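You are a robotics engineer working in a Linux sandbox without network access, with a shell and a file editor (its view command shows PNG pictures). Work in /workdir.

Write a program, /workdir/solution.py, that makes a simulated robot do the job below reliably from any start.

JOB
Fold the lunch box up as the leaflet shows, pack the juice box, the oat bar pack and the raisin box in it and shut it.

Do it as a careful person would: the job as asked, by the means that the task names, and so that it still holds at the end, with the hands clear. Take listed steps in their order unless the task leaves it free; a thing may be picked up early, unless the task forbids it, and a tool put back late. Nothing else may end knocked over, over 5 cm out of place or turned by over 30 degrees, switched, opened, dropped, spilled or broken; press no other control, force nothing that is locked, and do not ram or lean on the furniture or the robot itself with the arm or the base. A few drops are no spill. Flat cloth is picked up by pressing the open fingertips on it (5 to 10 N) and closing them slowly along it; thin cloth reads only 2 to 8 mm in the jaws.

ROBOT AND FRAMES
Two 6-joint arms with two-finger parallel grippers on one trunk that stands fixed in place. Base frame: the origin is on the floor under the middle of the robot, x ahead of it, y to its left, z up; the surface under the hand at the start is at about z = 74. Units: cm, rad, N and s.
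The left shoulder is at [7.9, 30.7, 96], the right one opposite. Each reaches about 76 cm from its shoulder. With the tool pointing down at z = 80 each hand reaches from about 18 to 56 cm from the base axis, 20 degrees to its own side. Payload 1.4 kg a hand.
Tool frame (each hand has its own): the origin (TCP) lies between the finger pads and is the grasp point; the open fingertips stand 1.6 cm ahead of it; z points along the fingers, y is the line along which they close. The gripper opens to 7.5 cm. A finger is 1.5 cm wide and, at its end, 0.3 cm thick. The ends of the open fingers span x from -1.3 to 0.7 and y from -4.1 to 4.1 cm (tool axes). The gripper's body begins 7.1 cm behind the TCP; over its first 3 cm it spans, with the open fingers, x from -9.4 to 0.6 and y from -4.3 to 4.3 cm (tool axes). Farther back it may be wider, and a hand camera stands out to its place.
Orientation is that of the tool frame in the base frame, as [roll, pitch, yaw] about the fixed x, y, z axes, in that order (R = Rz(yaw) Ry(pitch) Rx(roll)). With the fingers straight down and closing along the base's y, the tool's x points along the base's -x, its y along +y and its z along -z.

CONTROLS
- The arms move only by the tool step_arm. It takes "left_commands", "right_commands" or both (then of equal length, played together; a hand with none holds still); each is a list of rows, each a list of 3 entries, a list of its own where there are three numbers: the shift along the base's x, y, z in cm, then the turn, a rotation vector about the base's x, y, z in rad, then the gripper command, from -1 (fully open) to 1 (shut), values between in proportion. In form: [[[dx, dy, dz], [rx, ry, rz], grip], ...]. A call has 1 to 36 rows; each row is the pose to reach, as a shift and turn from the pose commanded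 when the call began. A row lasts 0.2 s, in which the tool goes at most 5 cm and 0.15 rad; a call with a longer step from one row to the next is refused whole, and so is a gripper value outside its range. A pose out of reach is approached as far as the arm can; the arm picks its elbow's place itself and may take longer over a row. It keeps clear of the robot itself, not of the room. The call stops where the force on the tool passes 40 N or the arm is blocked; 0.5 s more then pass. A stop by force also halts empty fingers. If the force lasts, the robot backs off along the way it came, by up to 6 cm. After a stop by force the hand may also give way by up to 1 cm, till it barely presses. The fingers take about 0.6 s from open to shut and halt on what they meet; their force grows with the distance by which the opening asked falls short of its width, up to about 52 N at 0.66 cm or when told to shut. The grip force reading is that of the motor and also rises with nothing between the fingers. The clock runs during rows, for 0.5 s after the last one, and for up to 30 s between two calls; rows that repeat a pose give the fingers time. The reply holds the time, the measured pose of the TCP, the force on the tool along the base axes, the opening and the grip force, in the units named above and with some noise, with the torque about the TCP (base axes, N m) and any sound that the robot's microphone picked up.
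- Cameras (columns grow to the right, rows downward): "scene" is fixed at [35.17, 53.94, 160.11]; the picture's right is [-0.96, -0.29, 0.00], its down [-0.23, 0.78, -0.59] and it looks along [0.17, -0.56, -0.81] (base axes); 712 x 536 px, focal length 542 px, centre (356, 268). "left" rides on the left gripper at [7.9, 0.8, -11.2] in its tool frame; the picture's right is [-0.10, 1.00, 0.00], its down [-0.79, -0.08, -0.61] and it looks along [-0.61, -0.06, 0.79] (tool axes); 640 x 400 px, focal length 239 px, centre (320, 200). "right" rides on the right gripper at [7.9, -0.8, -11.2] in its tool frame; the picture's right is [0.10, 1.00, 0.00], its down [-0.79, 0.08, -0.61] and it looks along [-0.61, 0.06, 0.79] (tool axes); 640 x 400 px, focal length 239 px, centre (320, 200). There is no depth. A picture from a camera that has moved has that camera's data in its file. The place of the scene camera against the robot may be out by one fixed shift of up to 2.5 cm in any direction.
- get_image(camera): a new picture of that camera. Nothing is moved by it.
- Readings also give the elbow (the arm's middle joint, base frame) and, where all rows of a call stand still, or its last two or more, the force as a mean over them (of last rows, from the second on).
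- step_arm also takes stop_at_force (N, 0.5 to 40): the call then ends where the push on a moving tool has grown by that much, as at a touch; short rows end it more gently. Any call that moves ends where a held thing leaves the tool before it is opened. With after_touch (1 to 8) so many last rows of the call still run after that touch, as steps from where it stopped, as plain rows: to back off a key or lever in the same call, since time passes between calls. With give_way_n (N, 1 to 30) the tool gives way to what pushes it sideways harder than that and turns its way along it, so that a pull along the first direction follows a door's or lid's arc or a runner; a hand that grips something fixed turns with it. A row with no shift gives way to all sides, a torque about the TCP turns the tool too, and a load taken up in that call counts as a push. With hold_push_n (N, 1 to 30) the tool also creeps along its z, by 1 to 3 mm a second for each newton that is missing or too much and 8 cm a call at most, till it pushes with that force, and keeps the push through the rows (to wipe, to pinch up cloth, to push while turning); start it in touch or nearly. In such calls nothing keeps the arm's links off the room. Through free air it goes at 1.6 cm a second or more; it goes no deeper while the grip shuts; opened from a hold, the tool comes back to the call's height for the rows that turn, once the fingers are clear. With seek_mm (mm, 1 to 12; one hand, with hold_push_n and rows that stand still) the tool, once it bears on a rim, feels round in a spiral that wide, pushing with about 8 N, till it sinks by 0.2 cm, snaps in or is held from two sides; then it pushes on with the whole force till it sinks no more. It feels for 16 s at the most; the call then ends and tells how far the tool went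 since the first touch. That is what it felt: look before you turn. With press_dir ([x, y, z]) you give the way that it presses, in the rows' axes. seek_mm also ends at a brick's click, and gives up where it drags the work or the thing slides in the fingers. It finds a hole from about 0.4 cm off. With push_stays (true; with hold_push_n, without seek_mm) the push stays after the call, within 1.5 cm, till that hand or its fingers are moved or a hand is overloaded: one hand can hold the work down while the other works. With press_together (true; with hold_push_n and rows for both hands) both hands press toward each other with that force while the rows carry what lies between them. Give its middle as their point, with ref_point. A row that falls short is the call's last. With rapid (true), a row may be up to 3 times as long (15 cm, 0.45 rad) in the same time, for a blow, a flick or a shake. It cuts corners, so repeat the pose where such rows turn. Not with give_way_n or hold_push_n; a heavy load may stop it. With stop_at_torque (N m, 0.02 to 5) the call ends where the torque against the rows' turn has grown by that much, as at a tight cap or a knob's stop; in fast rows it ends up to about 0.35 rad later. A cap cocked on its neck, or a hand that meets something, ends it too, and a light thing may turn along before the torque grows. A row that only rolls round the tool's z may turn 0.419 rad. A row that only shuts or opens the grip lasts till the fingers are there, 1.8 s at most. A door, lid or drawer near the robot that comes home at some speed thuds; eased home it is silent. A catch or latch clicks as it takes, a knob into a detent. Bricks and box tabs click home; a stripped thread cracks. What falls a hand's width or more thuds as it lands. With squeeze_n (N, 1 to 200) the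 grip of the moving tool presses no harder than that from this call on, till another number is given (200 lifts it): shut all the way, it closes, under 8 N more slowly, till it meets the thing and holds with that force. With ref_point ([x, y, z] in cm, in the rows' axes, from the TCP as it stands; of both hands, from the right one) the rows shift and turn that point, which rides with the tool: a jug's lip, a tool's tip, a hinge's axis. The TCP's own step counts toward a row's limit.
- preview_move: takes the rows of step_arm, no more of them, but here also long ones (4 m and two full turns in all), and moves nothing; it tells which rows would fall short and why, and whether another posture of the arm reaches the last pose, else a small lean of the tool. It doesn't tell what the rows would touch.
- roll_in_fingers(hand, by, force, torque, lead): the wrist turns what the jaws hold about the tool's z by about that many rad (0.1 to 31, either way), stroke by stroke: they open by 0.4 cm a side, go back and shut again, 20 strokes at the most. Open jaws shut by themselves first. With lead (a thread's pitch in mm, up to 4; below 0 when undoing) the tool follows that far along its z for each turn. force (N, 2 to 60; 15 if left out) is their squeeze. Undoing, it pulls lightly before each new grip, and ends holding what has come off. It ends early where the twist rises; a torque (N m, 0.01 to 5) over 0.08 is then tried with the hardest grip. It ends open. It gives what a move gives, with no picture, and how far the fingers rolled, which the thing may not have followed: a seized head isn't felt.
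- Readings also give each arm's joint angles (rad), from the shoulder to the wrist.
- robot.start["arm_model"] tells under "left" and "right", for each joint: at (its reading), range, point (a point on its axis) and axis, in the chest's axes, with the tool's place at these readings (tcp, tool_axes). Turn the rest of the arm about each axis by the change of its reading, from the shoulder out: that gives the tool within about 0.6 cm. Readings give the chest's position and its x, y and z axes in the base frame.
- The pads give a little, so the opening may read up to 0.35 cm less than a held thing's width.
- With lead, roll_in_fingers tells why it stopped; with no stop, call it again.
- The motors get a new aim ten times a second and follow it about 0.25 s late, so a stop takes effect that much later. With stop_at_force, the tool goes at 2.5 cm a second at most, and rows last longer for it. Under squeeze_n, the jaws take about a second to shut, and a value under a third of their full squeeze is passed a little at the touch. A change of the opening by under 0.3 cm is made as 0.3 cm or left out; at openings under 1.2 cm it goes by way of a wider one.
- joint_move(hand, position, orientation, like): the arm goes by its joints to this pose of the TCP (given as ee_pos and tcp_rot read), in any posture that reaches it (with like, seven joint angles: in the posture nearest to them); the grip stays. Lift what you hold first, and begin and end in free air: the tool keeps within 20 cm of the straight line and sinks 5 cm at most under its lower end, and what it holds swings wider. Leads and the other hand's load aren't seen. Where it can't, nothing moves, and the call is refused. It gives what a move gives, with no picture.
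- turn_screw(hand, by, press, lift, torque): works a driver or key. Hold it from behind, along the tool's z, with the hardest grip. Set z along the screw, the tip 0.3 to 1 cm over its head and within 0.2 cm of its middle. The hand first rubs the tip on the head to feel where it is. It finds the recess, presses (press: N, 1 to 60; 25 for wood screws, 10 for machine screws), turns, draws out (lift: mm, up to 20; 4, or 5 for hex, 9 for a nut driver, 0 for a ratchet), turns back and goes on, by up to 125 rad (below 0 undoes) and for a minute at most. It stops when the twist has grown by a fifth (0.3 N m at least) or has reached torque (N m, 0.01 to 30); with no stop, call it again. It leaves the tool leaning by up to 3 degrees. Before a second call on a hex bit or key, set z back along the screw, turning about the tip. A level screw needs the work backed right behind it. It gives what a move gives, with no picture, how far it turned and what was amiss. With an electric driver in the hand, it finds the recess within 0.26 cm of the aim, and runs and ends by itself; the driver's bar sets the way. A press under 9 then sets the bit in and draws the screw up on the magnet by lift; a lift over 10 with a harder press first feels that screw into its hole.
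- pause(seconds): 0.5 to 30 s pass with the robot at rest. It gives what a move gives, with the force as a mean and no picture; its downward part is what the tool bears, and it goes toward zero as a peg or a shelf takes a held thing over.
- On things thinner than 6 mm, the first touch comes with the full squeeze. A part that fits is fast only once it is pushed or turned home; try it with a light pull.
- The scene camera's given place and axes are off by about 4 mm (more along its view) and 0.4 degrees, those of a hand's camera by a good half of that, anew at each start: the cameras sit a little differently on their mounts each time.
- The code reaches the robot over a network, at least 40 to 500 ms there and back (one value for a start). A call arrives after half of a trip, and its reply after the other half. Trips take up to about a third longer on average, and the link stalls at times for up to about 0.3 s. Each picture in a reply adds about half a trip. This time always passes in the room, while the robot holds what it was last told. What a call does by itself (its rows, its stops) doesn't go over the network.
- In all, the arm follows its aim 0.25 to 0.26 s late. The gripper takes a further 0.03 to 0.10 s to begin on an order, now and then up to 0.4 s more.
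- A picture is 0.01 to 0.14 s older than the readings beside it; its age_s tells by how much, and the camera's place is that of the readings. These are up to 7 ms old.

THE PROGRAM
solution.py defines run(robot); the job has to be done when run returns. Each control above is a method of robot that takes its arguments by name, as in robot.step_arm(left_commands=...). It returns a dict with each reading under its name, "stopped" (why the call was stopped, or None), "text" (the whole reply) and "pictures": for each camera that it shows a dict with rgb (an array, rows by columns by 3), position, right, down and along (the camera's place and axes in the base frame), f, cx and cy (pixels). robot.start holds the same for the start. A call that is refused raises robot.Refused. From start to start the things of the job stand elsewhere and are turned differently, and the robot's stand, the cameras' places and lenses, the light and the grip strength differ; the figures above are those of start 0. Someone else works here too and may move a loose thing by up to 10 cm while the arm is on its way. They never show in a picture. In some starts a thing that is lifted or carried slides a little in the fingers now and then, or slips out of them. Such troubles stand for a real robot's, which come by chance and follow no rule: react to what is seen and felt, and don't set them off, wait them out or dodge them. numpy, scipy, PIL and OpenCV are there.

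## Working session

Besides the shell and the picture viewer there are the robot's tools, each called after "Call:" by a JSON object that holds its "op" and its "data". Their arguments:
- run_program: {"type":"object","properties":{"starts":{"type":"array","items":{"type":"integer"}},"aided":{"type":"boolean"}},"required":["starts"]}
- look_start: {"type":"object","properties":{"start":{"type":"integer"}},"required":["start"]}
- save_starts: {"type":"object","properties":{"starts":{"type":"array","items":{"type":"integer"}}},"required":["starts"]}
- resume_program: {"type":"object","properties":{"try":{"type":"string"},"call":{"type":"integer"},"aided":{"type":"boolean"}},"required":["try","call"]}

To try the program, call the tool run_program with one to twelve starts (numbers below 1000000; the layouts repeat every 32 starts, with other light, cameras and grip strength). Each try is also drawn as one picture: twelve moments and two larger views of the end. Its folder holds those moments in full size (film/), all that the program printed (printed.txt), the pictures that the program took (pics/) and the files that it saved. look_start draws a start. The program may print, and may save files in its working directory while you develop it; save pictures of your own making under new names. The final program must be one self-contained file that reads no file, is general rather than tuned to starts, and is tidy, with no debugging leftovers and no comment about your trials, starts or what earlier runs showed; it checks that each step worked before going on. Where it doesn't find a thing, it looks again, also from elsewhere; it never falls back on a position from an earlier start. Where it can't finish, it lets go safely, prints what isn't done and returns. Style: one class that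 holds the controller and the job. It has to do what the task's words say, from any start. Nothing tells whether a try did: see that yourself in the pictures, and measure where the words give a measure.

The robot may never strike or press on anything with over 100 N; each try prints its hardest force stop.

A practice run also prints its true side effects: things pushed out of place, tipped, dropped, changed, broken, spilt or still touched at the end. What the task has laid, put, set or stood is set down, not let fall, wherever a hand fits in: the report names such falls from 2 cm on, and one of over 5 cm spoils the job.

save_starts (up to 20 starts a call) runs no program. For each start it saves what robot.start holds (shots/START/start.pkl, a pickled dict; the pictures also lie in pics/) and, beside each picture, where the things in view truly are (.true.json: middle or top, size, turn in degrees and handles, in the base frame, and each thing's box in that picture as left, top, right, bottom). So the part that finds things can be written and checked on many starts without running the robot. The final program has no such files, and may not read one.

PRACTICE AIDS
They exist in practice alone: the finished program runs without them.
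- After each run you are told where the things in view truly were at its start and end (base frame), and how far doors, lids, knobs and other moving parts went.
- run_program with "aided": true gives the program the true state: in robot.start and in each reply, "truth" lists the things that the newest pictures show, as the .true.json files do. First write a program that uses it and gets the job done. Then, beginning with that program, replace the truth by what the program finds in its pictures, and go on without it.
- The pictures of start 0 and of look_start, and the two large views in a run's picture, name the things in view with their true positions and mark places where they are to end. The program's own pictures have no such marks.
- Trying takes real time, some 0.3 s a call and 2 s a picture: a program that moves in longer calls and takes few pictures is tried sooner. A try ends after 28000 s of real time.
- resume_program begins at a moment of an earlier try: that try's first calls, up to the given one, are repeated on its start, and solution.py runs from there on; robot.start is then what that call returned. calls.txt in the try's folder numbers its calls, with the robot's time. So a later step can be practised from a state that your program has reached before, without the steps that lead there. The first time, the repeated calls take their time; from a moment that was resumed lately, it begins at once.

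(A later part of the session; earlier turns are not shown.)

```bash
cd /workdir; python3 - <<'E'
import pickle,numpy as np
from scipy.spatial.transform import Rotation as Rot
np.set_printoptions(precision=3,suppress=True)
for s in [0,1,2,5]:
  d=pickle.load(open(f'shots/{s}/start.pkl','rb'))
  for h in ['left','right']:
    m=d['arm_model'][h]
    q0=np.array(m['at']);P=np.array(m['point']);A=np.array(m['axis']);t=np.array(m['tcp']);Rt=np.array(m['tool_axes']).T
    qz=np.array([0,0,0,np.pi/2,0,np.pi/2,0])
    R=np.eye(3);T=np.zeros(3);Pz=[];Az=[]
    for i in [0,1,3,4,5,6]:
        Pz.append(R@P[i]+T);Az.append(R@A[i])
        Ri=Rot.from_rotvec(A[i]/np.linalg.norm(A[i])*(qz[i]-q0[i])).as_matrix()
        T=T+R@(P[i]-Ri@P[i]);R=R@Ri
    print(s,h,d['chest position']);print(np.hstack([Pz,Az]));print(R@t+T);print(R@Rt)
E
```

```text
0 left [0.0, 0.01, 96.01]
[[ 6.    30.    -4.09   0.     0.    -1.   ]
 [ 7.999 29.997  0.    -0.     1.     0.   ]
 [ 8.004 30.    26.406 -0.     1.    -0.   ]
 [32.504 29.996 32.397 -0.     1.     0.   ]
 [39.903 30.005 36.341  0.     0.     1.   ]
 [43.434 30.002 32.389 -1.    -0.     0.   ]]
[56.533 30.004 27.994]
[[-0. -0.  1.]
 [-0.  1.  0.]
 [-1. -0. -0.]]
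0 right [0.0, 0.01, 96.01]
[[  6.    -30.     -4.09    0.      0.      1.   ]
 [  8.    -30.001   0.     -0.      1.      0.   ]
 [  8.004 -30.002  26.396  -0.      1.     -0.   ]
 [ 32.503 -30.003  32.399  -0.      1.      0.   ]
 [ 39.901 -30.004  36.343   0.      0.     -1.   ]
 [ 43.433 -30.003  32.394   1.      0.      0.   ]]
[ 56.535 -30.004  28.001]
[[-0. -0.  1.]
 [ 0.  1.  0.]
 [-1.  0.  0.]]
1 left [-0.01, -0.01, 96.0]
[[ 6.    30.    -4.09   0.     0.    -1.   ]
 [ 8.003 29.995 -0.     0.     1.     0.   ]
 [ 8.002 30.001 26.398  0.     1.     0.   ]
 [32.5   29.999 32.399  0.     1.     0.   ]
 [39.899 29.999 36.345  0.    -0.     1.   ]
 [43.431 29.999 32.393 -1.     0.     0.   ]]
[56.532 29.988 27.996]
[[-0.  0.  1.]
 [-0.  1. -0.]
 [-1. -0. -0.]]
1 right [-0.01, -0.01, 96.0]
[[  6.    -30.     -4.09    0.      0.      1.   ]
 [  7.997 -30.001   0.      0.      1.      0.   ]
 [  8.003 -29.997  26.405   0.      1.      0.   ]
 [ 32.498 -30.     32.403   0.      1.      0.   ]
 [ 39.899 -30.002  36.352   0.     -0.     -1.   ]
 [ 43.428 -30.003  32.401   1.     -0.      0.   ]]
[ 56.532 -30.002  28.002]
[[ 0.  0.  1.]
 [-0.  1. -0.]
 [-1. -0.  0.]]
2 left [0.0, -0.0, 95.98]
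[[ 6.    30.    -4.09   0.     0.    -1.   ]
 [ 7.995 29.997  0.    -0.     1.     0.   ]
 [ 7.998 29.996 26.399 -0.     1.    -0.   ]
 [32.499 30.002 32.402 -0.     1.     0.   ]
 [39.898 30.001 36.347 -0.    -0.     1.   ]
 [43.429 30.006 32.402 -1.     0.    -0.   ]]
[56.527 30.005 27.995]
[[-0.  0.  1.]
 [ 0.  1. -0.]
 [-1.  0.  0.]]
2 right [0.0, -0.0, 95.98]
[[  6.    -30.     -4.09    0.      0.      1.   ]
 [  7.996 -29.995   0.     -0.      1.      0.   ]
 [  7.997 -29.999  26.404  -0.      1.      0.   ]
 [ 32.504 -29.998  32.401  -0.      1.      0.   ]
 [ 39.905 -29.999  36.351  -0.      0.     -1.   ]
 [ 43.435 -29.994  32.398   1.      0.     -0.   ]]
[ 56.534 -29.991  27.994]
[[ 0. -0.  1.]
 [ 0.  1.  0.]
 [-1. -0. -0.]]
5 left [0.02, -0.01, 96.0]
[[ 6.    30.    -4.09   0.     0.    -1.   ]
 [ 8.002 30.002  0.     0.     1.     0.   ]
 [ 8.    29.997 26.404  0.     1.    -0.   ]
 [32.5   29.997 32.394  0.     1.     0.   ]
 [39.893 30.002 36.35   0.    -0.     1.   ]
 [43.43  30.002 32.4   -1.     0.     0.   ]]
[56.53  30.001 27.99 ]
[[-0.  0.  1.]
 [ 0.  1. -0.]
 [-1.  0. -0.]]
5 right [0.02, -0.01, 96.0]
[[  6.    -30.     -4.09    0.      0.      1.   ]
 [  7.999 -29.997   0.      0.      1.      0.   ]
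 [  8.004 -30.002  26.4     0.      1.      0.   ]
 [ 32.502 -29.996  32.399   0.      1.      0.   ]
 [ 39.904 -30.005  36.352  -0.      0.     -1.   ]
 [ 43.432 -29.999  32.401   1.     -0.     -0.   ]]
[ 56.534 -30.005  27.994]
[[-0.  0.  1.]
 [ 0.  1. -0.]
 [-1.  0. -0.]]
```

```bash
cd /workdir; cat > dev/kin.py <<'E'
import numpy as np
from scipy.spatial.transform import Rotation as Rot
LO=np.array([-2.583,-1.536,0.035,-1.536,0.035,-2.059]);HI=np.array([3.019,2.059,3.054,1.536,3.107,2.059])
L1=26.4;L2=np.hypot(24.5,6.0);A2=np.arctan2(6.0,24.5)
def Rz(a): c,s=np.cos(a),np.sin(a);return np.array([[c,-s,0],[s,c,0],[0,0,1.]])
def Ry(a): c,s=np.cos(a),np.sin(a);return np.array([[c,0,s],[0,1.,0],[-s,0,c]])
def Rx(a): c,s=np.cos(a),np.sin(a);return np.array([[1.,0,0],[0,c,-s],[0,s,c]])
T0=np.array([[0,0,1.],[0,1,0],[-1,0,0]])
def fk(h,q):
    s=1 if h=='left' else -1
    R=Rz(-s*q[0]);p=np.array([6,30*s,96.])+R@[2,0,0];pts=[p]
    R=R@Ry(q[1]);p=p+R@[0,0,26.4];pts.append(p)
    R=R@Ry(q[2]-np.pi/2);p=p+R@[24.5,0,6];pts.append(p)
    R=R@Ry(q[3]);p=p+R@[7.4,0,0];pts.append(p)
    R=R@Rz(s*(q[4]-np.pi/2))@Rx(-s*q[5]);p=p+R@[16.63,0,-4.4]
    return p,R@T0,pts
def ik(h,p,R):
    """returns q (may be outside limits) and reach margin in cm"""
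    s=1 if h=='left' else -1
    W=np.asarray(p)-16.63*R[:,2]-4.4*R[:,0]
    d=W-[6,30*s,96.];az=np.arctan2(d[1],d[0]);r=np.hypot(d[0],d[1])-2
    Rl=Rz(-az)@R@T0.T
    z=Rl[:,0]
    pitch=np.arctan2(-z[2],z[0]);yaw=np.arcsin(np.clip(z[1],-1,1))
    M=(Ry(pitch)@Rz(yaw)).T@Rl;roll=np.arctan2(M[2,1],M[1,1])
    a=r-7.4*np.cos(pitch);b=d[2]+7.4*np.sin(pitch);D=np.hypot(a,b)
    margin=L1+L2-D
    D=min(D,L1+L2-1e-6)
    al=np.arccos(np.clip((L1*L1+D*D-L2*L2)/(2*L1*D),-1,1));be=np.arccos(np.clip((L1*L1+L2*L2-D*D)/(2*L1*L2),-1,1))
    q1=np.pi/2-(np.arctan2(b,a)+al)
    q2=np.pi-be+A2
    q3=pitch-q1-(q2-np.pi/2)
    return np.array([-s*az,q1,q2,q3,np.pi/2+s*yaw,-s*roll]),margin
if __name__=='__main__':
    q=np.array([-0.349,0.466,1.384,1.29,1.583,-0.347]);p,R,_=fk('left',q);print(p,Rot.from_matrix(R).as_euler('xyz'),ik('left',p,R))
    q=np.array([0.538,0.274,1.405,1.456,1.266,0.536]);p,R,_=fk('right',q);print(p,Rot.from_matrix(R).as_euler('xyz'),ik('right',p,R))
E
python3 dev/kin.py
cat > solution.py <<'E'
import numpy as np, time
from scipy.spatial.transform import Rotation as Rot
from PIL import Image
def run(robot):
    def look(hand, p, pitch, name):
        R=Rot.from_euler('y',-pitch,degrees=True)*Rot.from_matrix(np.diag([-1,1,-1.]))
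        try:
            r=robot.joint_move(hand=hand,position=p,orientation=R.as_euler('xyz').tolist())
            print(r['time'],r['left_ee_pos'],r['left_tcp_rot'],r['left_joint angles'])
        except robot.Refused as e:
            print('refused',e); return
        r=robot.get_image(camera=hand)
        print(r.keys(), r['text'])
        Image.fromarray(r['pictures'][hand]['rgb'][::-1,::-1]).save(name)
    look('left',[58,20,104],40,'leaf1.png')
    look('left',[66,24,106],40,'leaf2.png')
    look('left',[66,10,106],40,'leaf3.png')
E
```

```text
[38.27819335 43.55407493 94.58366857] [ 3.12957470e+00 -2.65237114e-03 -3.13956700e+00] (array([-0.349,  0.466,  1.384,  1.29 ,  1.583, -0.347]), np.float64(8.210450817648699))
[ 28.54790872  -8.23759265 102.12067895] [ 2.87414795 -0.14813058 -3.11861695] (array([0.538, 0.274, 1.405, 1.456, 1.266, 0.536]), np.float64(8.50603407891331))
```

Call:
{"op": "run_program", "data": {"starts": [6]}}

```text
start 6: the program ran to its end; ended at 2 s after 4 calls; force stops 0; side effects: none; picture: runs/004_start6/film.png
truly, at the start (base frame, cm): lunch box middle [37.6, 10.2, 74.1], turned -1.0 degrees; juice box middle [51.6, -23.3, 75.5], turned -148.0 degrees; lunch box inside top [37.6, 10.3, 74.2], turned -1.0 degrees; oat bar pack middle [35.7, -11.0, 75.0], turned 86.0 degrees; raisin box middle [65.8, -5.1, 75.0], turned 175.0 degrees; lunch box left side middle [25.9, 10.5, 74.1], turned to -0.0 degrees (shut 90.0, open 0.0); lunch box left back ear middle [26.1, 19.9, 74.1], turned to 0.0 degrees (shut 90.0, open 0.0); lunch box back wall middle [37.8, 20.0, 74.1], turned to -0.0 degrees (shut 90.0, open 0.0); lunch box left front ear middle [25.7, 1.1, 74.1], turned to -0.0 degrees (shut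 90.0, open 0.0); lunch box front wall middle [37.4, 0.4, 74.1], turned to -0.0 degrees (shut 90.0, open 0.0); lunch box wall top middle [37.3, -2.9, 74.1], turned to -0.0 degrees (shut 90.0, open 0.0); lunch box right side middle [49.3, 10.0, 74.1], turned to -0.0 degrees (shut 90.0, open 0.0); lunch box inner wall middle [37.2, -6.2, 74.1], turned to -0.0 degrees (shut 90.0, open 0.0); lunch box left lid wing middle [27.4, 30.1, 74.1], turned to 0.0 degrees (shut 90.0, open 0.0); lunch box lid middle [38.0, 29.5, 74.1], turned to -0.0 degrees (shut 90.0, open 0.0); lunch box right back ear middle [49.5, 19.4, 74.1], turned to 0.0 degrees (shut 90.0, open 0.0)
truly, at the end (base frame, cm): lunch box middle [37.6, 10.2, 74.1], turned -1.0 degrees; juice box middle [51.6, -23.3, 75.5], turned -148.0 degrees; lunch box inside top [37.6, 10.3, 74.2], turned -1.0 degrees; oat bar pack middle [35.7, -11.0, 75.0], turned 86.0 degrees; raisin box middle [65.8, -5.1, 75.0], turned 175.0 degrees; lunch box inner wall middle [37.2, -6.2, 74.1], turned to -0.0 degrees (shut 90.0, open 0.0); lunch box wall top middle [37.3, -2.9, 74.1], turned to -0.0 degrees (shut 90.0, open 0.0); lunch box front wall middle [37.4, 0.4, 74.1], turned to -0.0 degrees (shut 90.0, open 0.0); lunch box left front ear middle [25.7, 1.1, 74.1], turned to -0.0 degrees (shut 90.0, open 0.0); lunch box right back ear middle [49.5, 19.4, 74.1], turned to 0.0 degrees (shut 90.0, open 0.0); lunch box right lid wing middle [48.6, 29.6, 74.1], turned to 0.0 degrees (shut 90.0, open 0.0); lunch box right side middle [49.3, 10.0, 74.1], turned to -0.0 degrees (shut 90.0, open 0.0); leaflet middle [83.2, 11.7, 87.3], turned -92.0 degrees; lunch box right front ear middle [49.1, 0.6, 74.1], turned to -0.0 degrees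 (shut 90.0, open 0.0); lunch box back wall middle [37.8, 20.0, 74.1], turned to -0.0 degrees (shut 90.0, open 0.0); lunch box left side middle [25.9, 10.5, 74.1], turned to -0.0 degrees (shut 90.0, open 0.0)
truly, parts that move: lunch box left side turns from 90 (shut) to 0 (open) degrees: -0 at the start, -0 to -0 on the way, -0 at the end; lunch box left back ear turns from 90 (shut) to 0 (open) degrees: 0 at the start, 0 to 0 on the way, 0 at the end; lunch box back wall turns from 90 (shut) to 0 (open) degrees: -0 at the start, -0 to -0 on the way, -0 at the end; lunch box left front ear turns from 90 (shut) to 0 (open) degrees: -0 at the start, -0 to -0 on the way, -0 at the end; lunch box front wall turns from 90 (shut) to 0 (open) degrees: -0 at the start, -0 to -0 on the way, -0 at the end; lunch box wall top turns from 90 (shut) to 0 (open) degrees: -0 at the start, -0 to -0 on the way, -0 at the end; lunch box right side turns from 90 (shut) to 0 (open) degrees: -0 at the start, -0 to -0 on the way, -0 at the end; lunch box inner wall turns from 90 (shut) to 0 (open) degrees: -0 at the start, -0 to -0 on the way, -0 at the end
1.3 [58.02, 19.96, 104.23] [-3.133, 0.705, -3.14] [0.218, 0.6, 0.0, 0.902, 0.944, 1.705, 0.169]
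dict_keys(['stopped', 'text', 'taken', 'pictures']) taken
refused it found no way there; nothing moved
refused it found no way there; nothing moved
```

```bash
cd /workdir; ls runs/004_start6 runs/004_start6/pics; python3 -c "
from PIL import Image
im=Image.open('runs/004_start6/leaf1.png'); im.resize((1920,1200),Image.LANCZOS).save('dev/v.png')"
```

```text
runs/004_start6:
calls.txt
film
film.png
leaf1.png
pics
printed.txt
solution.py

runs/004_start6/pics:
000_left.json
000_left.png
000_right.json
000_right.png
000_scene.json
000_scene.png
002_left.json
002_left.png
```

View /workdir/dev/v.png

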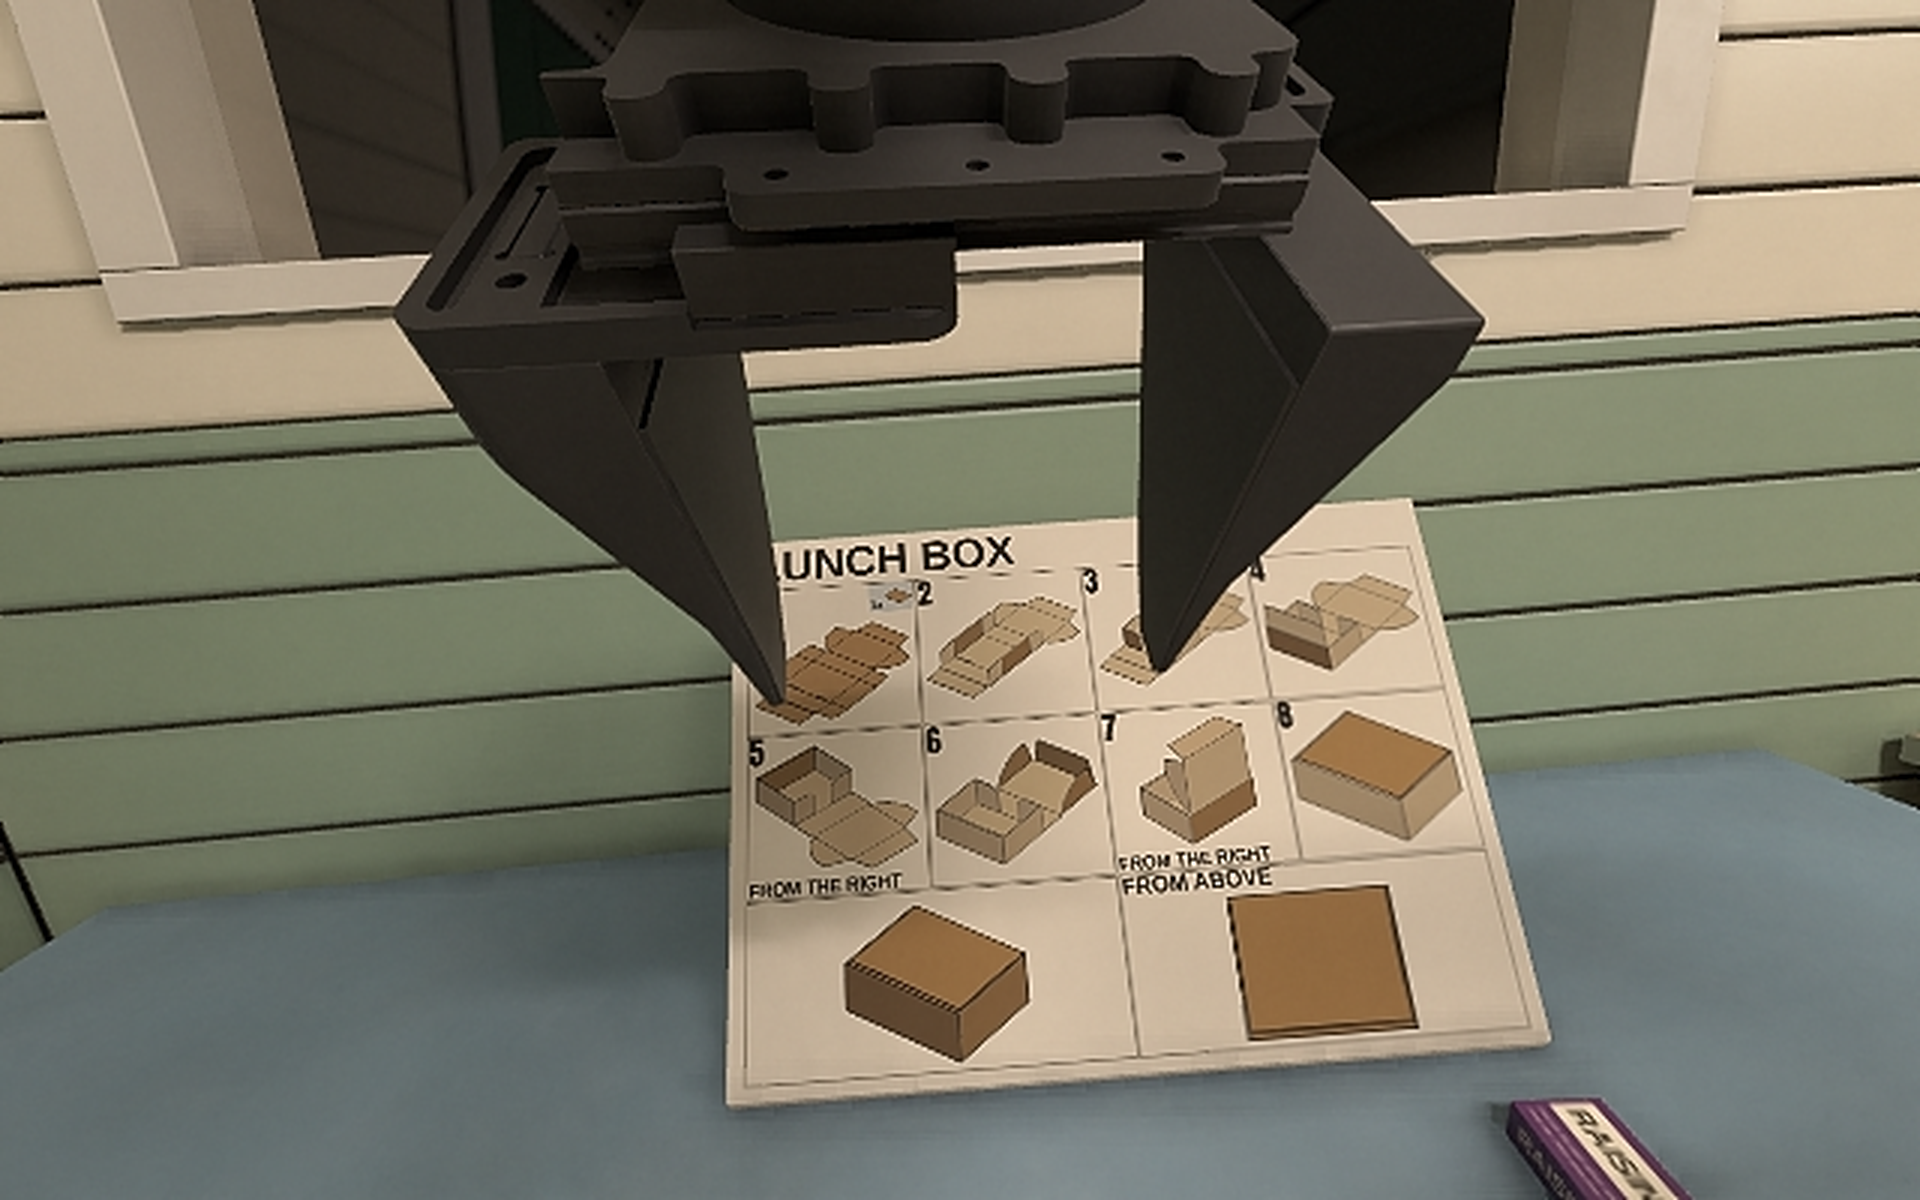

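```bash
cd /workdir; pip list 2>/dev/null | head -40; cat > dev/geo0.py <<'E'
import json,pickle,numpy as np,collections,cv2
np.set_printoptions(precision=2,suppress=True)
acc=collections.defaultdict(list)
poses={}
for s in range(32):
    T={}
    for c in ['scene','left','right']:
        for t in json.load(open(f'/workdir/shots/{s}/pics/000_{c}.true.json'))['things']:
            T[t['name']]=t
    b=T['lunch box'];c=np.array(b['centre'][:2])
    # yaw from symmetric parts
    num=0
    for n,t in T.items():
        if n.split('box ')[-1] in('lid','lid flap','back wall'): d=np.array(t['centre'][:2])-c; num+=complex(*d)*abs(complex(*d))/1j
        if n.split('box ')[-1] in('inner wall','front wall','wall top'): d=np.array(t['centre'][:2])-c; num+=-complex(*d)*abs(complex(*d))/1j
    yaw=np.angle(num);poses[s]=(c[0],c[1],yaw)
    R=np.array([[np.cos(yaw),np.sin(yaw)],[-np.sin(yaw),np.cos(yaw)]])
    for n,t in T.items():
        if 'pivot' in t:
            acc[n].append(np.r_[R@(np.array(t['centre'][:2])-c),R@(np.array(t['pivot'][:2])-c),t['pivot'][2],t['centre'][2]])
    if 'leaflet' in T: print(s,T['leaflet'])
for n,v in acc.items(): print(n,len(v),np.mean(v,0),np.std(v,0)[:4])
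pickle.dump(poses,open('dev/poses.pkl','wb'))
out=[]
for s in [4,8,12,17]:
    d=pickle.load(open(f'shots/{s}/start.pkl','rb'))['pictures']['scene']
    x,y,yaw=poses[s];S=16
    u,v=np.meshgrid(np.arange(-17,17,1/S),np.arange(35,-22,-1/S))
    P=np.stack([x+u*np.cos(yaw)-v*np.sin(yaw),y+u*np.sin(yaw)+v*np.cos(yaw),74.15+0*u],-1)-d['position']
    z=P@d['along'];out.append(cv2.remap(d['rgb'],(d['cx']+d['f']*(P@d['right'])/z-.5).astype('f'),(d['cy']+d['f']*(P@d['down'])/z-.5).astype('f'),cv2.INTER_CUBIC))
cv2.imwrite('dev/v.png',np.hstack(out)[...,::-1])
E
python3 dev/geo0.py
```

```text
25 {'name': 'leaflet', 'centre': [69.6, 24.7, 87.3], 'size': [42.0, 19.3, 26.5], 'yaw': -101.0, 'tilt': 0, 'foot_top_z': [74.0, 100.5], 'box': [496, 240, 640, 400]}
lunch box left front ear 26 [-11.69  -9.42 -11.76  -6.47  74.1   74.1 ] [0.04 0.04 0.03 0.05]
lunch box lid flap 10 [-0.   28.3  -0.01 25.61 74.1  74.1 ] [0.02 0.03 0.03 0.04]
lunch box left side 30 [-11.7    0.    -8.61  -0.    74.1   74.1 ] [0.04 0.04 0.05 0.04]
lunch box right lid wing 8 [10.57 19.65  8.25 19.31 74.1  74.1 ] [0.03 0.04 0.02 0.04]
lunch box inner wall 27 [ -0.01 -16.45  -0.01 -13.39  74.1   74.1 ] [0.04 0.04 0.04 0.04]
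lunch box wall top 27 [ -0.   -13.16  -0.   -12.92  74.1   74.1 ] [0.03 0.04 0.04 0.04]
lunch box front wall 32 [ 0.   -9.83 -0.   -6.71 74.1  74.1 ] [0.04 0.04 0.04 0.04]
lunch box lid 27 [-0.01 19.25  0.   12.91 74.1  74.1 ] [0.03 0.05 0.04 0.04]
lunch box left back ear 31 [-11.68   9.4  -11.76   6.47  74.1   74.1 ] [0.05 0.04 0.04 0.04]
lunch box right back ear 22 [11.66  9.42 11.75  6.47 74.1  74.1 ] [0.05 0.04 0.04 0.04]
lunch box left lid wing 25 [-10.59  19.63  -8.25  19.3   74.1   74.1 ] [0.05 0.04 0.04 0.03]
lunch box back wall 31 [-0.01  9.81 -0.    6.71 74.1  74.1 ] [0.05 0.03 0.04 0.03]
lunch box right front ear 25 [11.67 -9.42 11.74 -6.49 74.1  74.1 ] [0.03 0.04 0.04 0.04]
lunch box right side 30 [11.7  -0.01  8.6  -0.01 74.1  74.1 ] [0.04 0.05 0.04 0.04]
```

View /workdir/dev/v.png

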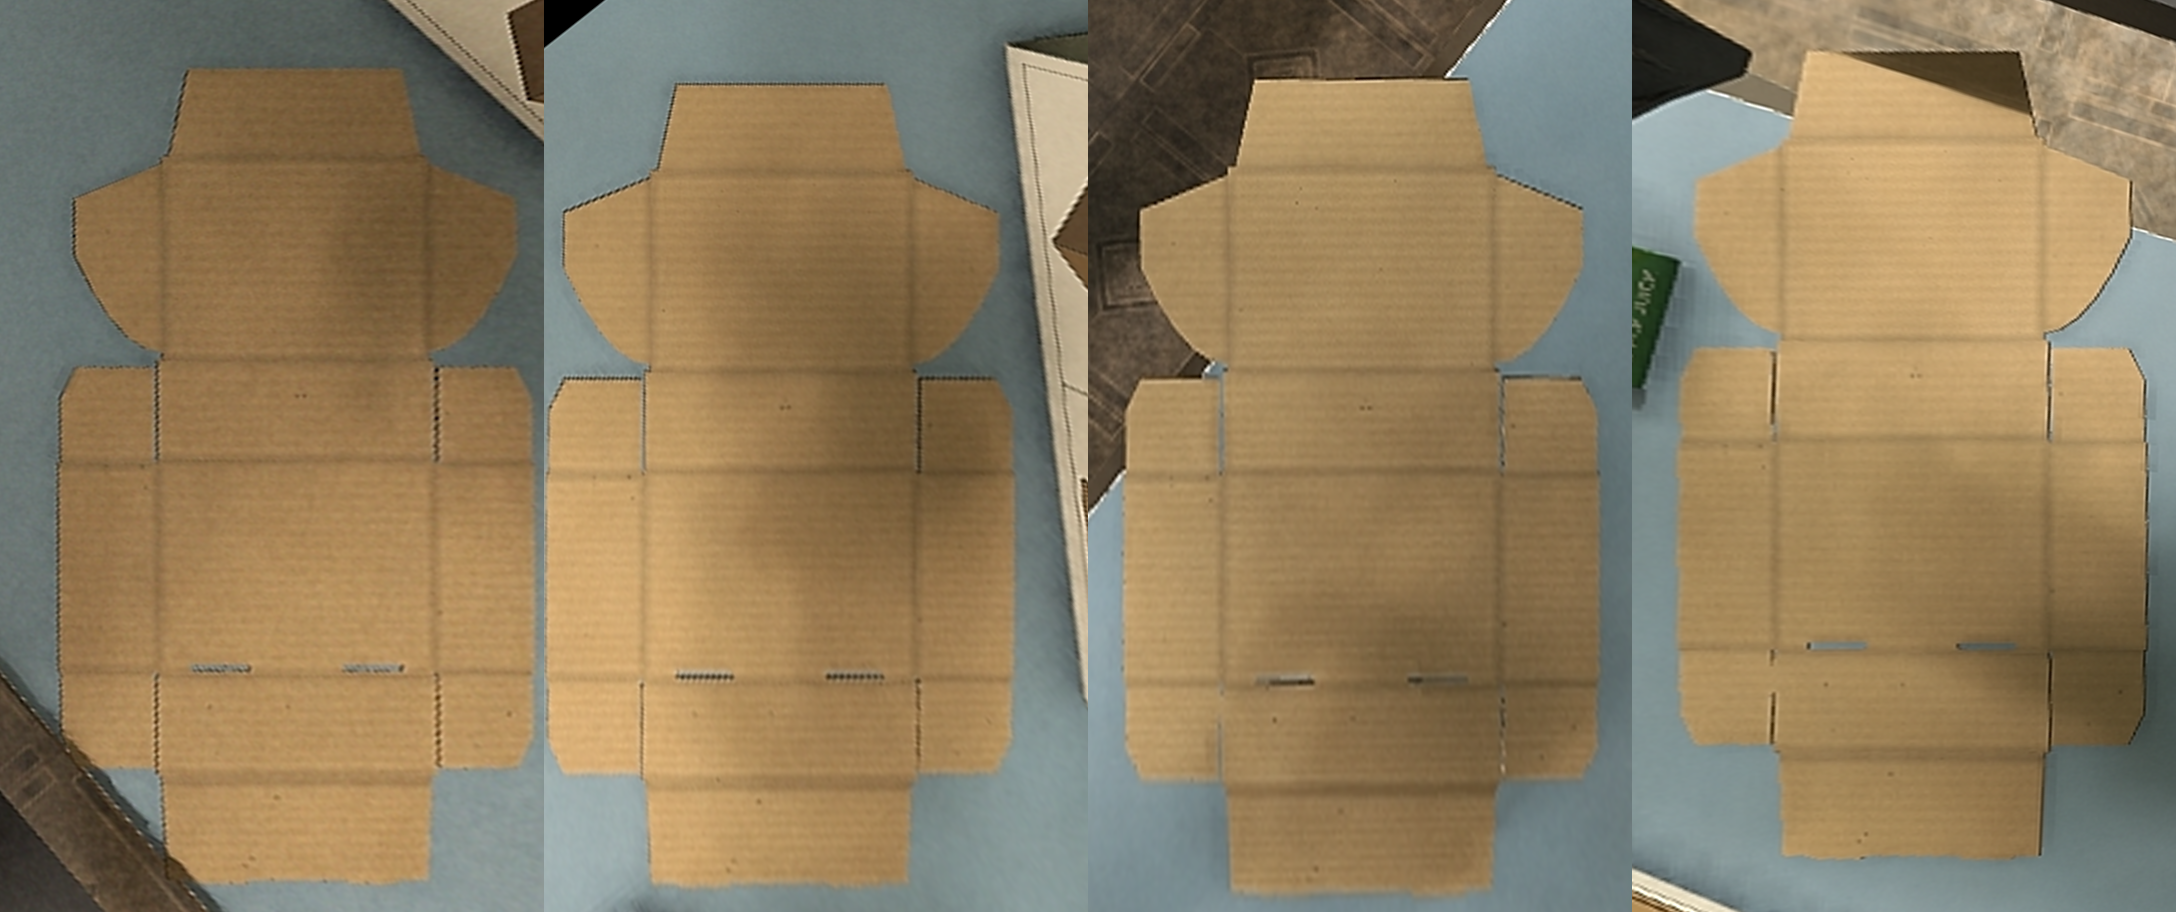

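```bash
cd /workdir; cat > dev/lib0.py <<'E'
import numpy as np, time, json
from scipy.spatial.transform import Rotation as Rot
from PIL import Image
np.set_printoptions(precision=2,suppress=True,linewidth=200)
E
sed -n '3,/^if __name__/p' dev/kin.py | head -n -1 >> dev/lib0.py
cat >> dev/lib0.py <<'E'
DOWN=np.diag([-1.,1,-1])
def rad(a): return np.radians(a)
def tool(yaw,lean_az=0,lean=0):
    """yaw: heading of the tool's -x (deg); the fingers point `lean` degrees from straight down towards azimuth lean_az"""
    ax=np.array([np.sin(rad(lean_az)),-np.cos(rad(lean_az)),0])
    return Rot.from_rotvec(ax*rad(lean)).as_matrix()@Rz(rad(yaw))@DOWN
class X:
    def __init__(s,robot,cmd=None):
        s.r=robot;s.last=robot.start;s.T={}
        s.cmd={h:s.meas(h) for h in('left','right')} if 'left_ee_pos' in robot.start else {}
        s.grip={'left':-1,'right':-1}
        s.note(robot.start)
    def note(s,r):
        if 'left_ee_pos' in r: s.last=r
        for t in r.get('truth',[]) or []: s.T[t['name'].replace('lunch box ','')]=t
        return r
    def meas(s,h):
        return np.array(s.last[h+'_ee_pos']),Rot.from_euler('xyz',s.last[h+'_tcp_rot']).as_matrix()
    def path(s,h,way,v,w):
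        p,R=s.cmd[h];g=s.grip[h];out=[]
        for item in way:
            p1=p if item[0] is None else np.array(item[0],float);R1=R if len(item)<2 or item[1] is None else item[1];g1=g if len(item)<3 else item[2]
            rv=Rot.from_matrix(R1@R.T).as_rotvec()
            n=max(1,int(np.ceil(max(np.linalg.norm(p1-p)/v,np.linalg.norm(rv)/w))))
            for i in range(1,n+1): out.append((p+(p1-p)*i/n,Rot.from_rotvec(rv*i/n).as_matrix()@R,g+(g1-g)*i/n))
            p,R,g=p1,R1,g1
        return out
    def go(s,left=None,right=None,v=4.,w=0.14,**kw):
        P={h:s.path(h,x,v,w) for h,x in(('left',left),('right',right)) if x}
        n=max(map(len,P.values()))
        for h in P: P[h]+=[P[h][-1]]*(n-len(P[h]))
        for h in P:
            for p,R,g in P[h][::3]+P[h][-1:]:
                q,m=ik(h,p,R)
                if m<0 or (q<LO).any() or (q>HI).any(): print('  IK!',h,p,q,round(m,1));break
        for k in range(0,n,36):
            a={}
            for h in P:
                p0,R0=s.cmd[h]
                a[h+'_commands']=[[(p-p0).tolist(),Rot.from_matrix(R@R0.T).as_rotvec().tolist(),float(g)] for p,R,g in P[h][k:k+36]]
            r=s.note(s.r.step_arm(**a,**kw))
            for h in P:
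                p,R,g=P[h][k:k+36][-1];s.cmd[h]=(p,R);s.grip[h]=g
            extra={k:v for k,v in r.items() if not(k.startswith(('left_','right_','chest','left joints','right joints')) or k in('text','time','pictures','truth')) and v}
            if extra: print('  ',extra)
            if r['stopped']:
                for h in P: s.cmd[h]=s.meas(h)
                break
        return r
    def jm(s,h,p,R):
        s.note(s.r.joint_move(hand=h,position=list(map(float,p)),orientation=Rot.from_matrix(R).as_euler('xyz').tolist()));s.cmd[h]=(np.array(p,float),R)
    def st(s,h,tag=''):
        p,R=s.meas(h);pc,Rc=s.cmd[h]
        print(tag,h[0],'cmd',pc,'err',p-pc,'rot',np.degrees(Rot.from_matrix(R@Rc.T).as_rotvec()).round(1),'F',s.last[h+'_wrist_force'],'w',s.last[h+'_gripper_width'])
    def pic(s,c):
        return s.note(s.r.get_image(camera=c))['pictures'][c]
    def ang(s,c='scene',tag=''):
        s.T={};s.pic(c)
        b=s.T.get('lunch box')
        print(tag,'#%d'%s.r._n,'box',b and (b['centre'],b['yaw'],b['tilt']),{''.join(w[0] for w in n.split()):t['now'] for n,t in s.T.items() if 'now' in t and abs(t['now'])>0.5})
E
cat > dev/e1.py <<'E'
def run(robot):
    x=X(robot)
    x.go(left=[([38,12,90],tool(0))],right=[([30,-30,95],tool(0))]);x.st('left');x.ang('left')
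    x.go(left=[([38,12,80],)]);x.st('left');x.ang('left')
    for z in [78,77,76.5,76,75.5,75,74.5,74,73.5]:
        x.go(left=[([38,12,z],)]);x.st('left')
    x.ang('left');x.ang()
    x.go(left=[([38,12,74.5],)]);x.st('left')
    x.go(left=[([38,17,74.5],)],v=1);x.st('left');x.ang('left')
    x.go(left=[([38,17,74.5],tool(-30))],v=1,w=.07);x.st('left');x.ang('left')
    x.go(left=[([38,17,80],)]);x.st('left');x.ang('left');x.ang()
E
cat > mk <<'E'
#!/bin/bash
cat /workdir/dev/lib0.py /workdir/dev/$1.py > /workdir/solution.py
E
chmod +x mk; ./mk e1
```

```text
(no output)
```

Call:
{"op": "run_program", "data": {"starts": [6], "aided": true}}

```text
start 6: the program ran to its end; ended at 19 s after 23 calls; force stops 0; side effects: none; picture: runs/005_start6/film.png
truly, at the start (base frame, cm): lunch box middle [37.6, 10.2, 74.1], turned -1.0 degrees; juice box middle [51.6, -23.3, 75.5], turned -148.0 degrees; lunch box inside top [37.6, 10.3, 74.2], turned -1.0 degrees; oat bar pack middle [35.7, -11.0, 75.0], turned 86.0 degrees; raisin box middle [65.8, -5.1, 75.0], turned 175.0 degrees; lunch box left side middle [25.9, 10.5, 74.1], turned to -0.0 degrees (shut 90.0, open 0.0); lunch box left back ear middle [26.1, 19.9, 74.1], turned to 0.0 degrees (shut 90.0, open 0.0); lunch box back wall middle [37.8, 20.0, 74.1], turned to -0.0 degrees (shut 90.0, open 0.0); lunch box left front ear middle [25.7, 1.1, 74.1], turned to -0.0 degrees (shut 90.0, open 0.0); lunch box front wall middle [37.4, 0.4, 74.1], turned to -0.0 degrees (shut 90.0, open 0.0); lunch box wall top middle [37.3, -2.9, 74.1], turned to -0.0 degrees (shut 90.0, open 0.0); lunch box right side middle [49.3, 10.0, 74.1], turned to -0.0 degrees (shut 90.0, open 0.0); lunch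 box inner wall middle [37.2, -6.2, 74.1], turned to -0.0 degrees (shut 90.0, open 0.0); lunch box left lid wing middle [27.4, 30.1, 74.1], turned to 0.0 degrees (shut 90.0, open 0.0); lunch box lid middle [38.0, 29.5, 74.1], turned to -0.0 degrees (shut 90.0, open 0.0); lunch box right back ear middle [49.5, 19.4, 74.1], turned to 0.0 degrees (shut 90.0, open 0.0)
truly, at the end (base frame, cm): lunch box middle [38.2, 13.6, 74.1], turned -2.0 degrees; juice box middle [51.6, -23.3, 75.5], turned -148.0 degrees; lunch box inside top [38.2, 13.7, 74.2], turned -2.0 degrees; oat bar pack middle [36.1, -8.9, 75.0], turned 82.0 degrees; raisin box middle [65.8, -5.1, 75.0], turned 175.0 degrees; lunch box back wall middle [38.5, 23.4, 74.1], turned to 0.0 degrees (shut 90.0, open 0.0); lunch box left side middle [26.5, 13.9, 74.1], turned to 0.1 degrees (shut 90.0, open 0.0); lunch box right side middle [49.9, 13.2, 74.1], turned to 0.1 degrees (shut 90.0, open 0.0); lunch box left back ear middle [26.8, 23.3, 74.1], turned to 0.1 degrees (shut 90.0, open 0.0); lunch box right back ear middle [50.1, 22.6, 74.1], turned to 0.1 degrees (shut 90.0, open 0.0); lunch box front wall middle [37.9, 3.7, 74.1], turned to 0.0 degrees (shut 90.0, open 0.0); lunch box lid middle [38.7, 32.8, 74.1], turned to -0.0 degrees (shut 90.0, open 0.0); lunch box wall top middle [37.8, 0.4, 74.1], turned to -0.0 degrees (shut 90.0, open 0.0); lunch box left front ear middle [26.2, 4.5, 74.1], turned to 0.0 degrees (shut 90.0, open 0.0); lunch box right front ear middle [49.6, 3.8, 74.1], turned to 0.0 degrees (shut 90.0, open 0.0); lunch box left lid wing middle [28.2, 33.5, 74.1], turned to 0.0 degrees (shut 90.0, open 0.0)
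truly, parts that move: lunch box left side turns from 90 (shut) to 0 (open) degrees: -0 at the start, -0 to 0.1 on the way, 0.1 at the end; lunch box left back ear turns from 90 (shut) to 0 (open) degrees: 0 at the start, 0 to 0.1 on the way, 0.1 at the end; lunch box back wall turns from 90 (shut) to 0 (open) degrees: -0 at the start, -0 to -0 on the way, 0 at the end; lunch box left front ear turns from 90 (shut) to 0 (open) degrees: -0 at the start, -0 to -0 on the way, 0 at the end; lunch box front wall turns from 90 (shut) to 0 (open) degrees: -0 at the start, -0 to -0 on the way, 0 at the end; lunch box wall top turns from 90 (shut) to 0 (open) degrees: -0 at the start, -0 to -0 on the way, -0 at the end; lunch box right side turns from 90 (shut) to 0 (open) degrees: -0 at the start, -0 to 0.1 on the way, 0.1 at the end; lunch box inner wall turns from 90 (shut) to 0 (open) degrees: -0 at the start, -0 to -0 on the way, -0 at the end
 l cmd [38. 12. 90.] err [-0.25  0.02  0.12] rot [ 0.   0.1 -0.1] F [-1.5, 1.2, -0.2] w 7.49
 #3 box ([37.6, 10.2, 74.1], -1.0, 0) {}
 l cmd [38. 12. 80.] err [0.07 0.06 0.24] rot [-0.2 -0.3  0. ] F [0.3, 0.3, 1.5] w 7.49
 #5 box ([37.6, 10.2, 74.1], -1.0, 0) {}
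 l cmd [38. 12. 78.] err [-0.04  0.02  0.17] rot [-0.1 -0.1 -0.1] F [-2.8, 2.2, 1.1] w 7.49
 l cmd [38. 12. 77.] err [0.08 0.02 0.14] rot [-0.1 -0.2 -0. ] F [0.3, -0.3, 0.8] w 7.49
 l cmd [38.  12.  76.5] err [0.06 0.01 0.21] rot [-0.2 -0.2 -0.1] F [0.0, 0.1, -0.1] w 7.49
 l cmd [38. 12. 76.] err [0.11 0.04 0.23] rot [-0.2 -0.3  0. ] F [-1.8, 0.1, 2.0] w 7.49
 l cmd [38.  12.  75.5] err [ 0.07 -0.01  0.38] rot [-0.1 -0.2 -0.1] F [0.1, 0.4, 1.3] w 7.49
 l cmd [38. 12. 75.] err [0.11 0.02 0.82] rot [-0.2 -0.2  0. ] F [-3.4, 1.6, 5.5] w 7.49
 l cmd [38.  12.  74.5] err [ 0.04 -0.06  1.3 ] rot [-0.2 -0.2 -0.1] F [-1.9, 2.3, 6.6] w 7.49
 l cmd [38. 12. 74.] err [ 0.03 -0.07  1.77] rot [-0.2 -0.2 -0.1] F [-1.5, 1.4, 8.8] w 7.49
 l cmd [38.  12.  73.5] err [ 0.05 -0.1   2.19] rot [-0.5  0.  -0.3] F [-2.8, 1.9, 11.2] w 7.49
 #15 box ([37.6, 10.2, 74.1], -1.0, 0) {}
 #16 box ([37.6, 10.2, 74.1], -1.0, 0) {}
 l cmd [38.  12.  74.5] err [ 0.06 -0.1   1.31] rot [-0.5  0.  -0.3] F [-0.6, 1.5, 6.0] w 7.49
 l cmd [38.  17.  74.5] err [ 0.51 -1.21  1.25] rot [-2.2 -0.7  0.1] F [1.5, -3.8, 5.8] w 7.49
 #19 box ([37.8, 13.0, 74.1], -1.0, 0) {}
 l cmd [38.  17.  74.5] err [-0.55  0.04  1.15] rot [-0.   1.5  0.8] F [-1.7, 0.9, 3.2] w 7.49
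 #21 box ([38.2, 13.6, 74.1], -2.0, 0) {}
 l cmd [38. 17. 80.] err [-0.2 -0.2 -0.2] rot [-0.5  0.5  0.3] F [-0.2, -0.1, -1.1] w 7.49
 #23 box ([38.2, 13.6, 74.1], -2.0, 0) {}
 #24 box ([38.2, 13.6, 74.1], -2.0, 0) {}
```

```bash
cd /workdir; cat $(ls -d runs/* | tail -1)/printed.txt
```

```text
 l cmd [38. 12. 90.] err [-0.25  0.02  0.12] rot [ 0.   0.1 -0.1] F [-1.5, 1.2, -0.2] w 7.49
 #3 box ([37.6, 10.2, 74.1], -1.0, 0) {}
 l cmd [38. 12. 80.] err [0.07 0.06 0.24] rot [-0.2 -0.3  0. ] F [0.3, 0.3, 1.5] w 7.49
 #5 box ([37.6, 10.2, 74.1], -1.0, 0) {}
 l cmd [38. 12. 78.] err [-0.04  0.02  0.17] rot [-0.1 -0.1 -0.1] F [-2.8, 2.2, 1.1] w 7.49
 l cmd [38. 12. 77.] err [0.08 0.02 0.14] rot [-0.1 -0.2 -0. ] F [0.3, -0.3, 0.8] w 7.49
 l cmd [38.  12.  76.5] err [0.06 0.01 0.21] rot [-0.2 -0.2 -0.1] F [0.0, 0.1, -0.1] w 7.49
 l cmd [38. 12. 76.] err [0.11 0.04 0.23] rot [-0.2 -0.3  0. ] F [-1.8, 0.1, 2.0] w 7.49
 l cmd [38.  12.  75.5] err [ 0.07 -0.01  0.38] rot [-0.1 -0.2 -0.1] F [0.1, 0.4, 1.3] w 7.49
 l cmd [38. 12. 75.] err [0.11 0.02 0.82] rot [-0.2 -0.2  0. ] F [-3.4, 1.6, 5.5] w 7.49
 l cmd [38.  12.  74.5] err [ 0.04 -0.06  1.3 ] rot [-0.2 -0.2 -0.1] F [-1.9, 2.3, 6.6] w 7.49
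 l cmd [38. 12. 74.] err [ 0.03 -0.07  1.77] rot [-0.2 -0.2 -0.1] F [-1.5, 1.4, 8.8] w 7.49
 l cmd [38.  12.  73.5] err [ 0.05 -0.1   2.19] rot [-0.5  0.  -0.3] F [-2.8, 1.9, 11.2] w 7.49
 #15 box ([37.6, 10.2, 74.1], -1.0, 0) {}
 #16 box ([37.6, 10.2, 74.1], -1.0, 0) {}
 l cmd [38.  12.  74.5] err [ 0.06 -0.1   1.31] rot [-0.5  0.  -0.3] F [-0.6, 1.5, 6.0] w 7.49
 l cmd [38.  17.  74.5] err [ 0.51 -1.21  1.25] rot [-2.2 -0.7  0.1] F [1.5, -3.8, 5.8] w 7.49
 #19 box ([37.8, 13.0, 74.1], -1.0, 0) {}
 l cmd [38.  17.  74.5] err [-0.55  0.04  1.15] rot [-0.   1.5  0.8] F [-1.7, 0.9, 3.2] w 7.49
 #21 box ([38.2, 13.6, 74.1], -2.0, 0) {}
 l cmd [38. 17. 80.] err [-0.2 -0.2 -0.2] rot [-0.5  0.5  0.3] F [-0.2, -0.1, -1.1] w 7.49
 #23 box ([38.2, 13.6, 74.1], -2.0, 0) {}
 #24 box ([38.2, 13.6, 74.1], -2.0, 0) {}
```

```bash
cd /workdir; cat > mont <<'E'
#!/usr/bin/env python3
# mont run cols scale items...   items: pic numbers like 15 or 15:x0,y0,x1,y1
import sys,glob,cv2,numpy as np
run=sys.argv[1]
run=sorted(glob.glob('/workdir/runs/*'),key=lambda p:int(p.split('/')[-1].split('_')[0]))[int(run)] if run.startswith('-') else glob.glob(f'/workdir/runs/{int(run):03d}_*')[0]
cols=int(sys.argv[2]);sc=float(sys.argv[3]);ims=[]
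items=sys.argv[4:] or [p.split('/')[-1][:-4] for p in sorted(glob.glob(run+'/pics/*.png')) if not p.split('/')[-1].startswith('000')]
for it in items:
    n,_,crop=it.partition(':')
    f=(glob.glob(f'{run}/pics/{int(n):03d}_*.png') if n.isdigit() else glob.glob(f'{run}/pics/{n}.png')+glob.glob(f'{run}/{n}*.png')+glob.glob(f'{run}/{n}*.jpg'))[0]
    im=cv2.imread(f)
    if crop: a,b,c,d=map(int,crop.split(','));im=im[b:d,a:c]
    im=cv2.resize(im,None,fx=sc,fy=sc,interpolation=cv2.INTER_CUBIC if sc>1 else cv2.INTER_AREA)
    cv2.putText(im,f.split('/')[-1][:-4],(4,16),0,.55,(0,255,255),1,cv2.LINE_AA);ims.append(im)
h=max(i.shape[0] for i in ims);w=max(i.shape[1] for i in ims)
W=np.zeros((h*((len(ims)+cols-1)//cols),w*cols,3),np.uint8)
for k,i in enumerate(ims): W[k//cols*h:k//cols*h+i.shape[0],k%cols*w:k%cols*w+i.shape[1]]=i
cv2.imwrite('/workdir/dev/v.png',W)
E
chmod +x mont; ls runs/005*/pics; ./mont -1 2 1 2 15 16 21
```

```text
000_left.json
000_left.png
000_right.json
000_right.png
000_scene.json
000_scene.png
002_left.json
002_left.png
004_left.json
004_left.png
016_left.json
016_left.png
017_scene.json
017_scene.png
020_left.json
020_left.png
023_left.json
023_left.png
025_left.json
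025_left.png
026_scene.json
026_scene.pngTraceback (most recent call last):
  File "/workdir/./mont", line 10, in <module>
    f=(glob.glob(f'{run}/pics/{int(n):03d}_*.png') if n.isdigit() else glob.glob(f'{run}/pics/{n}.png')+glob.glob(f'{run}/{n}*.png')+glob.glob(f'{run}/{n}*.jpg'))[0]
      ~~~~~~~~~~~~~~~~~~~~~~~~~~~~~~~~~~~~~~~~~~~~~~~~~~~~~~~~~~~~~~~~~~~~~~~~~~~~~~~~~~~~~~~~~~~~~~~~~~~~~~~~~~~~~~~~~~~~~~~~~~~~~~~~~~~~~~~~~~~~~~~~~~~~~~~~~~~~^^^
IndexError: list index out of range
```

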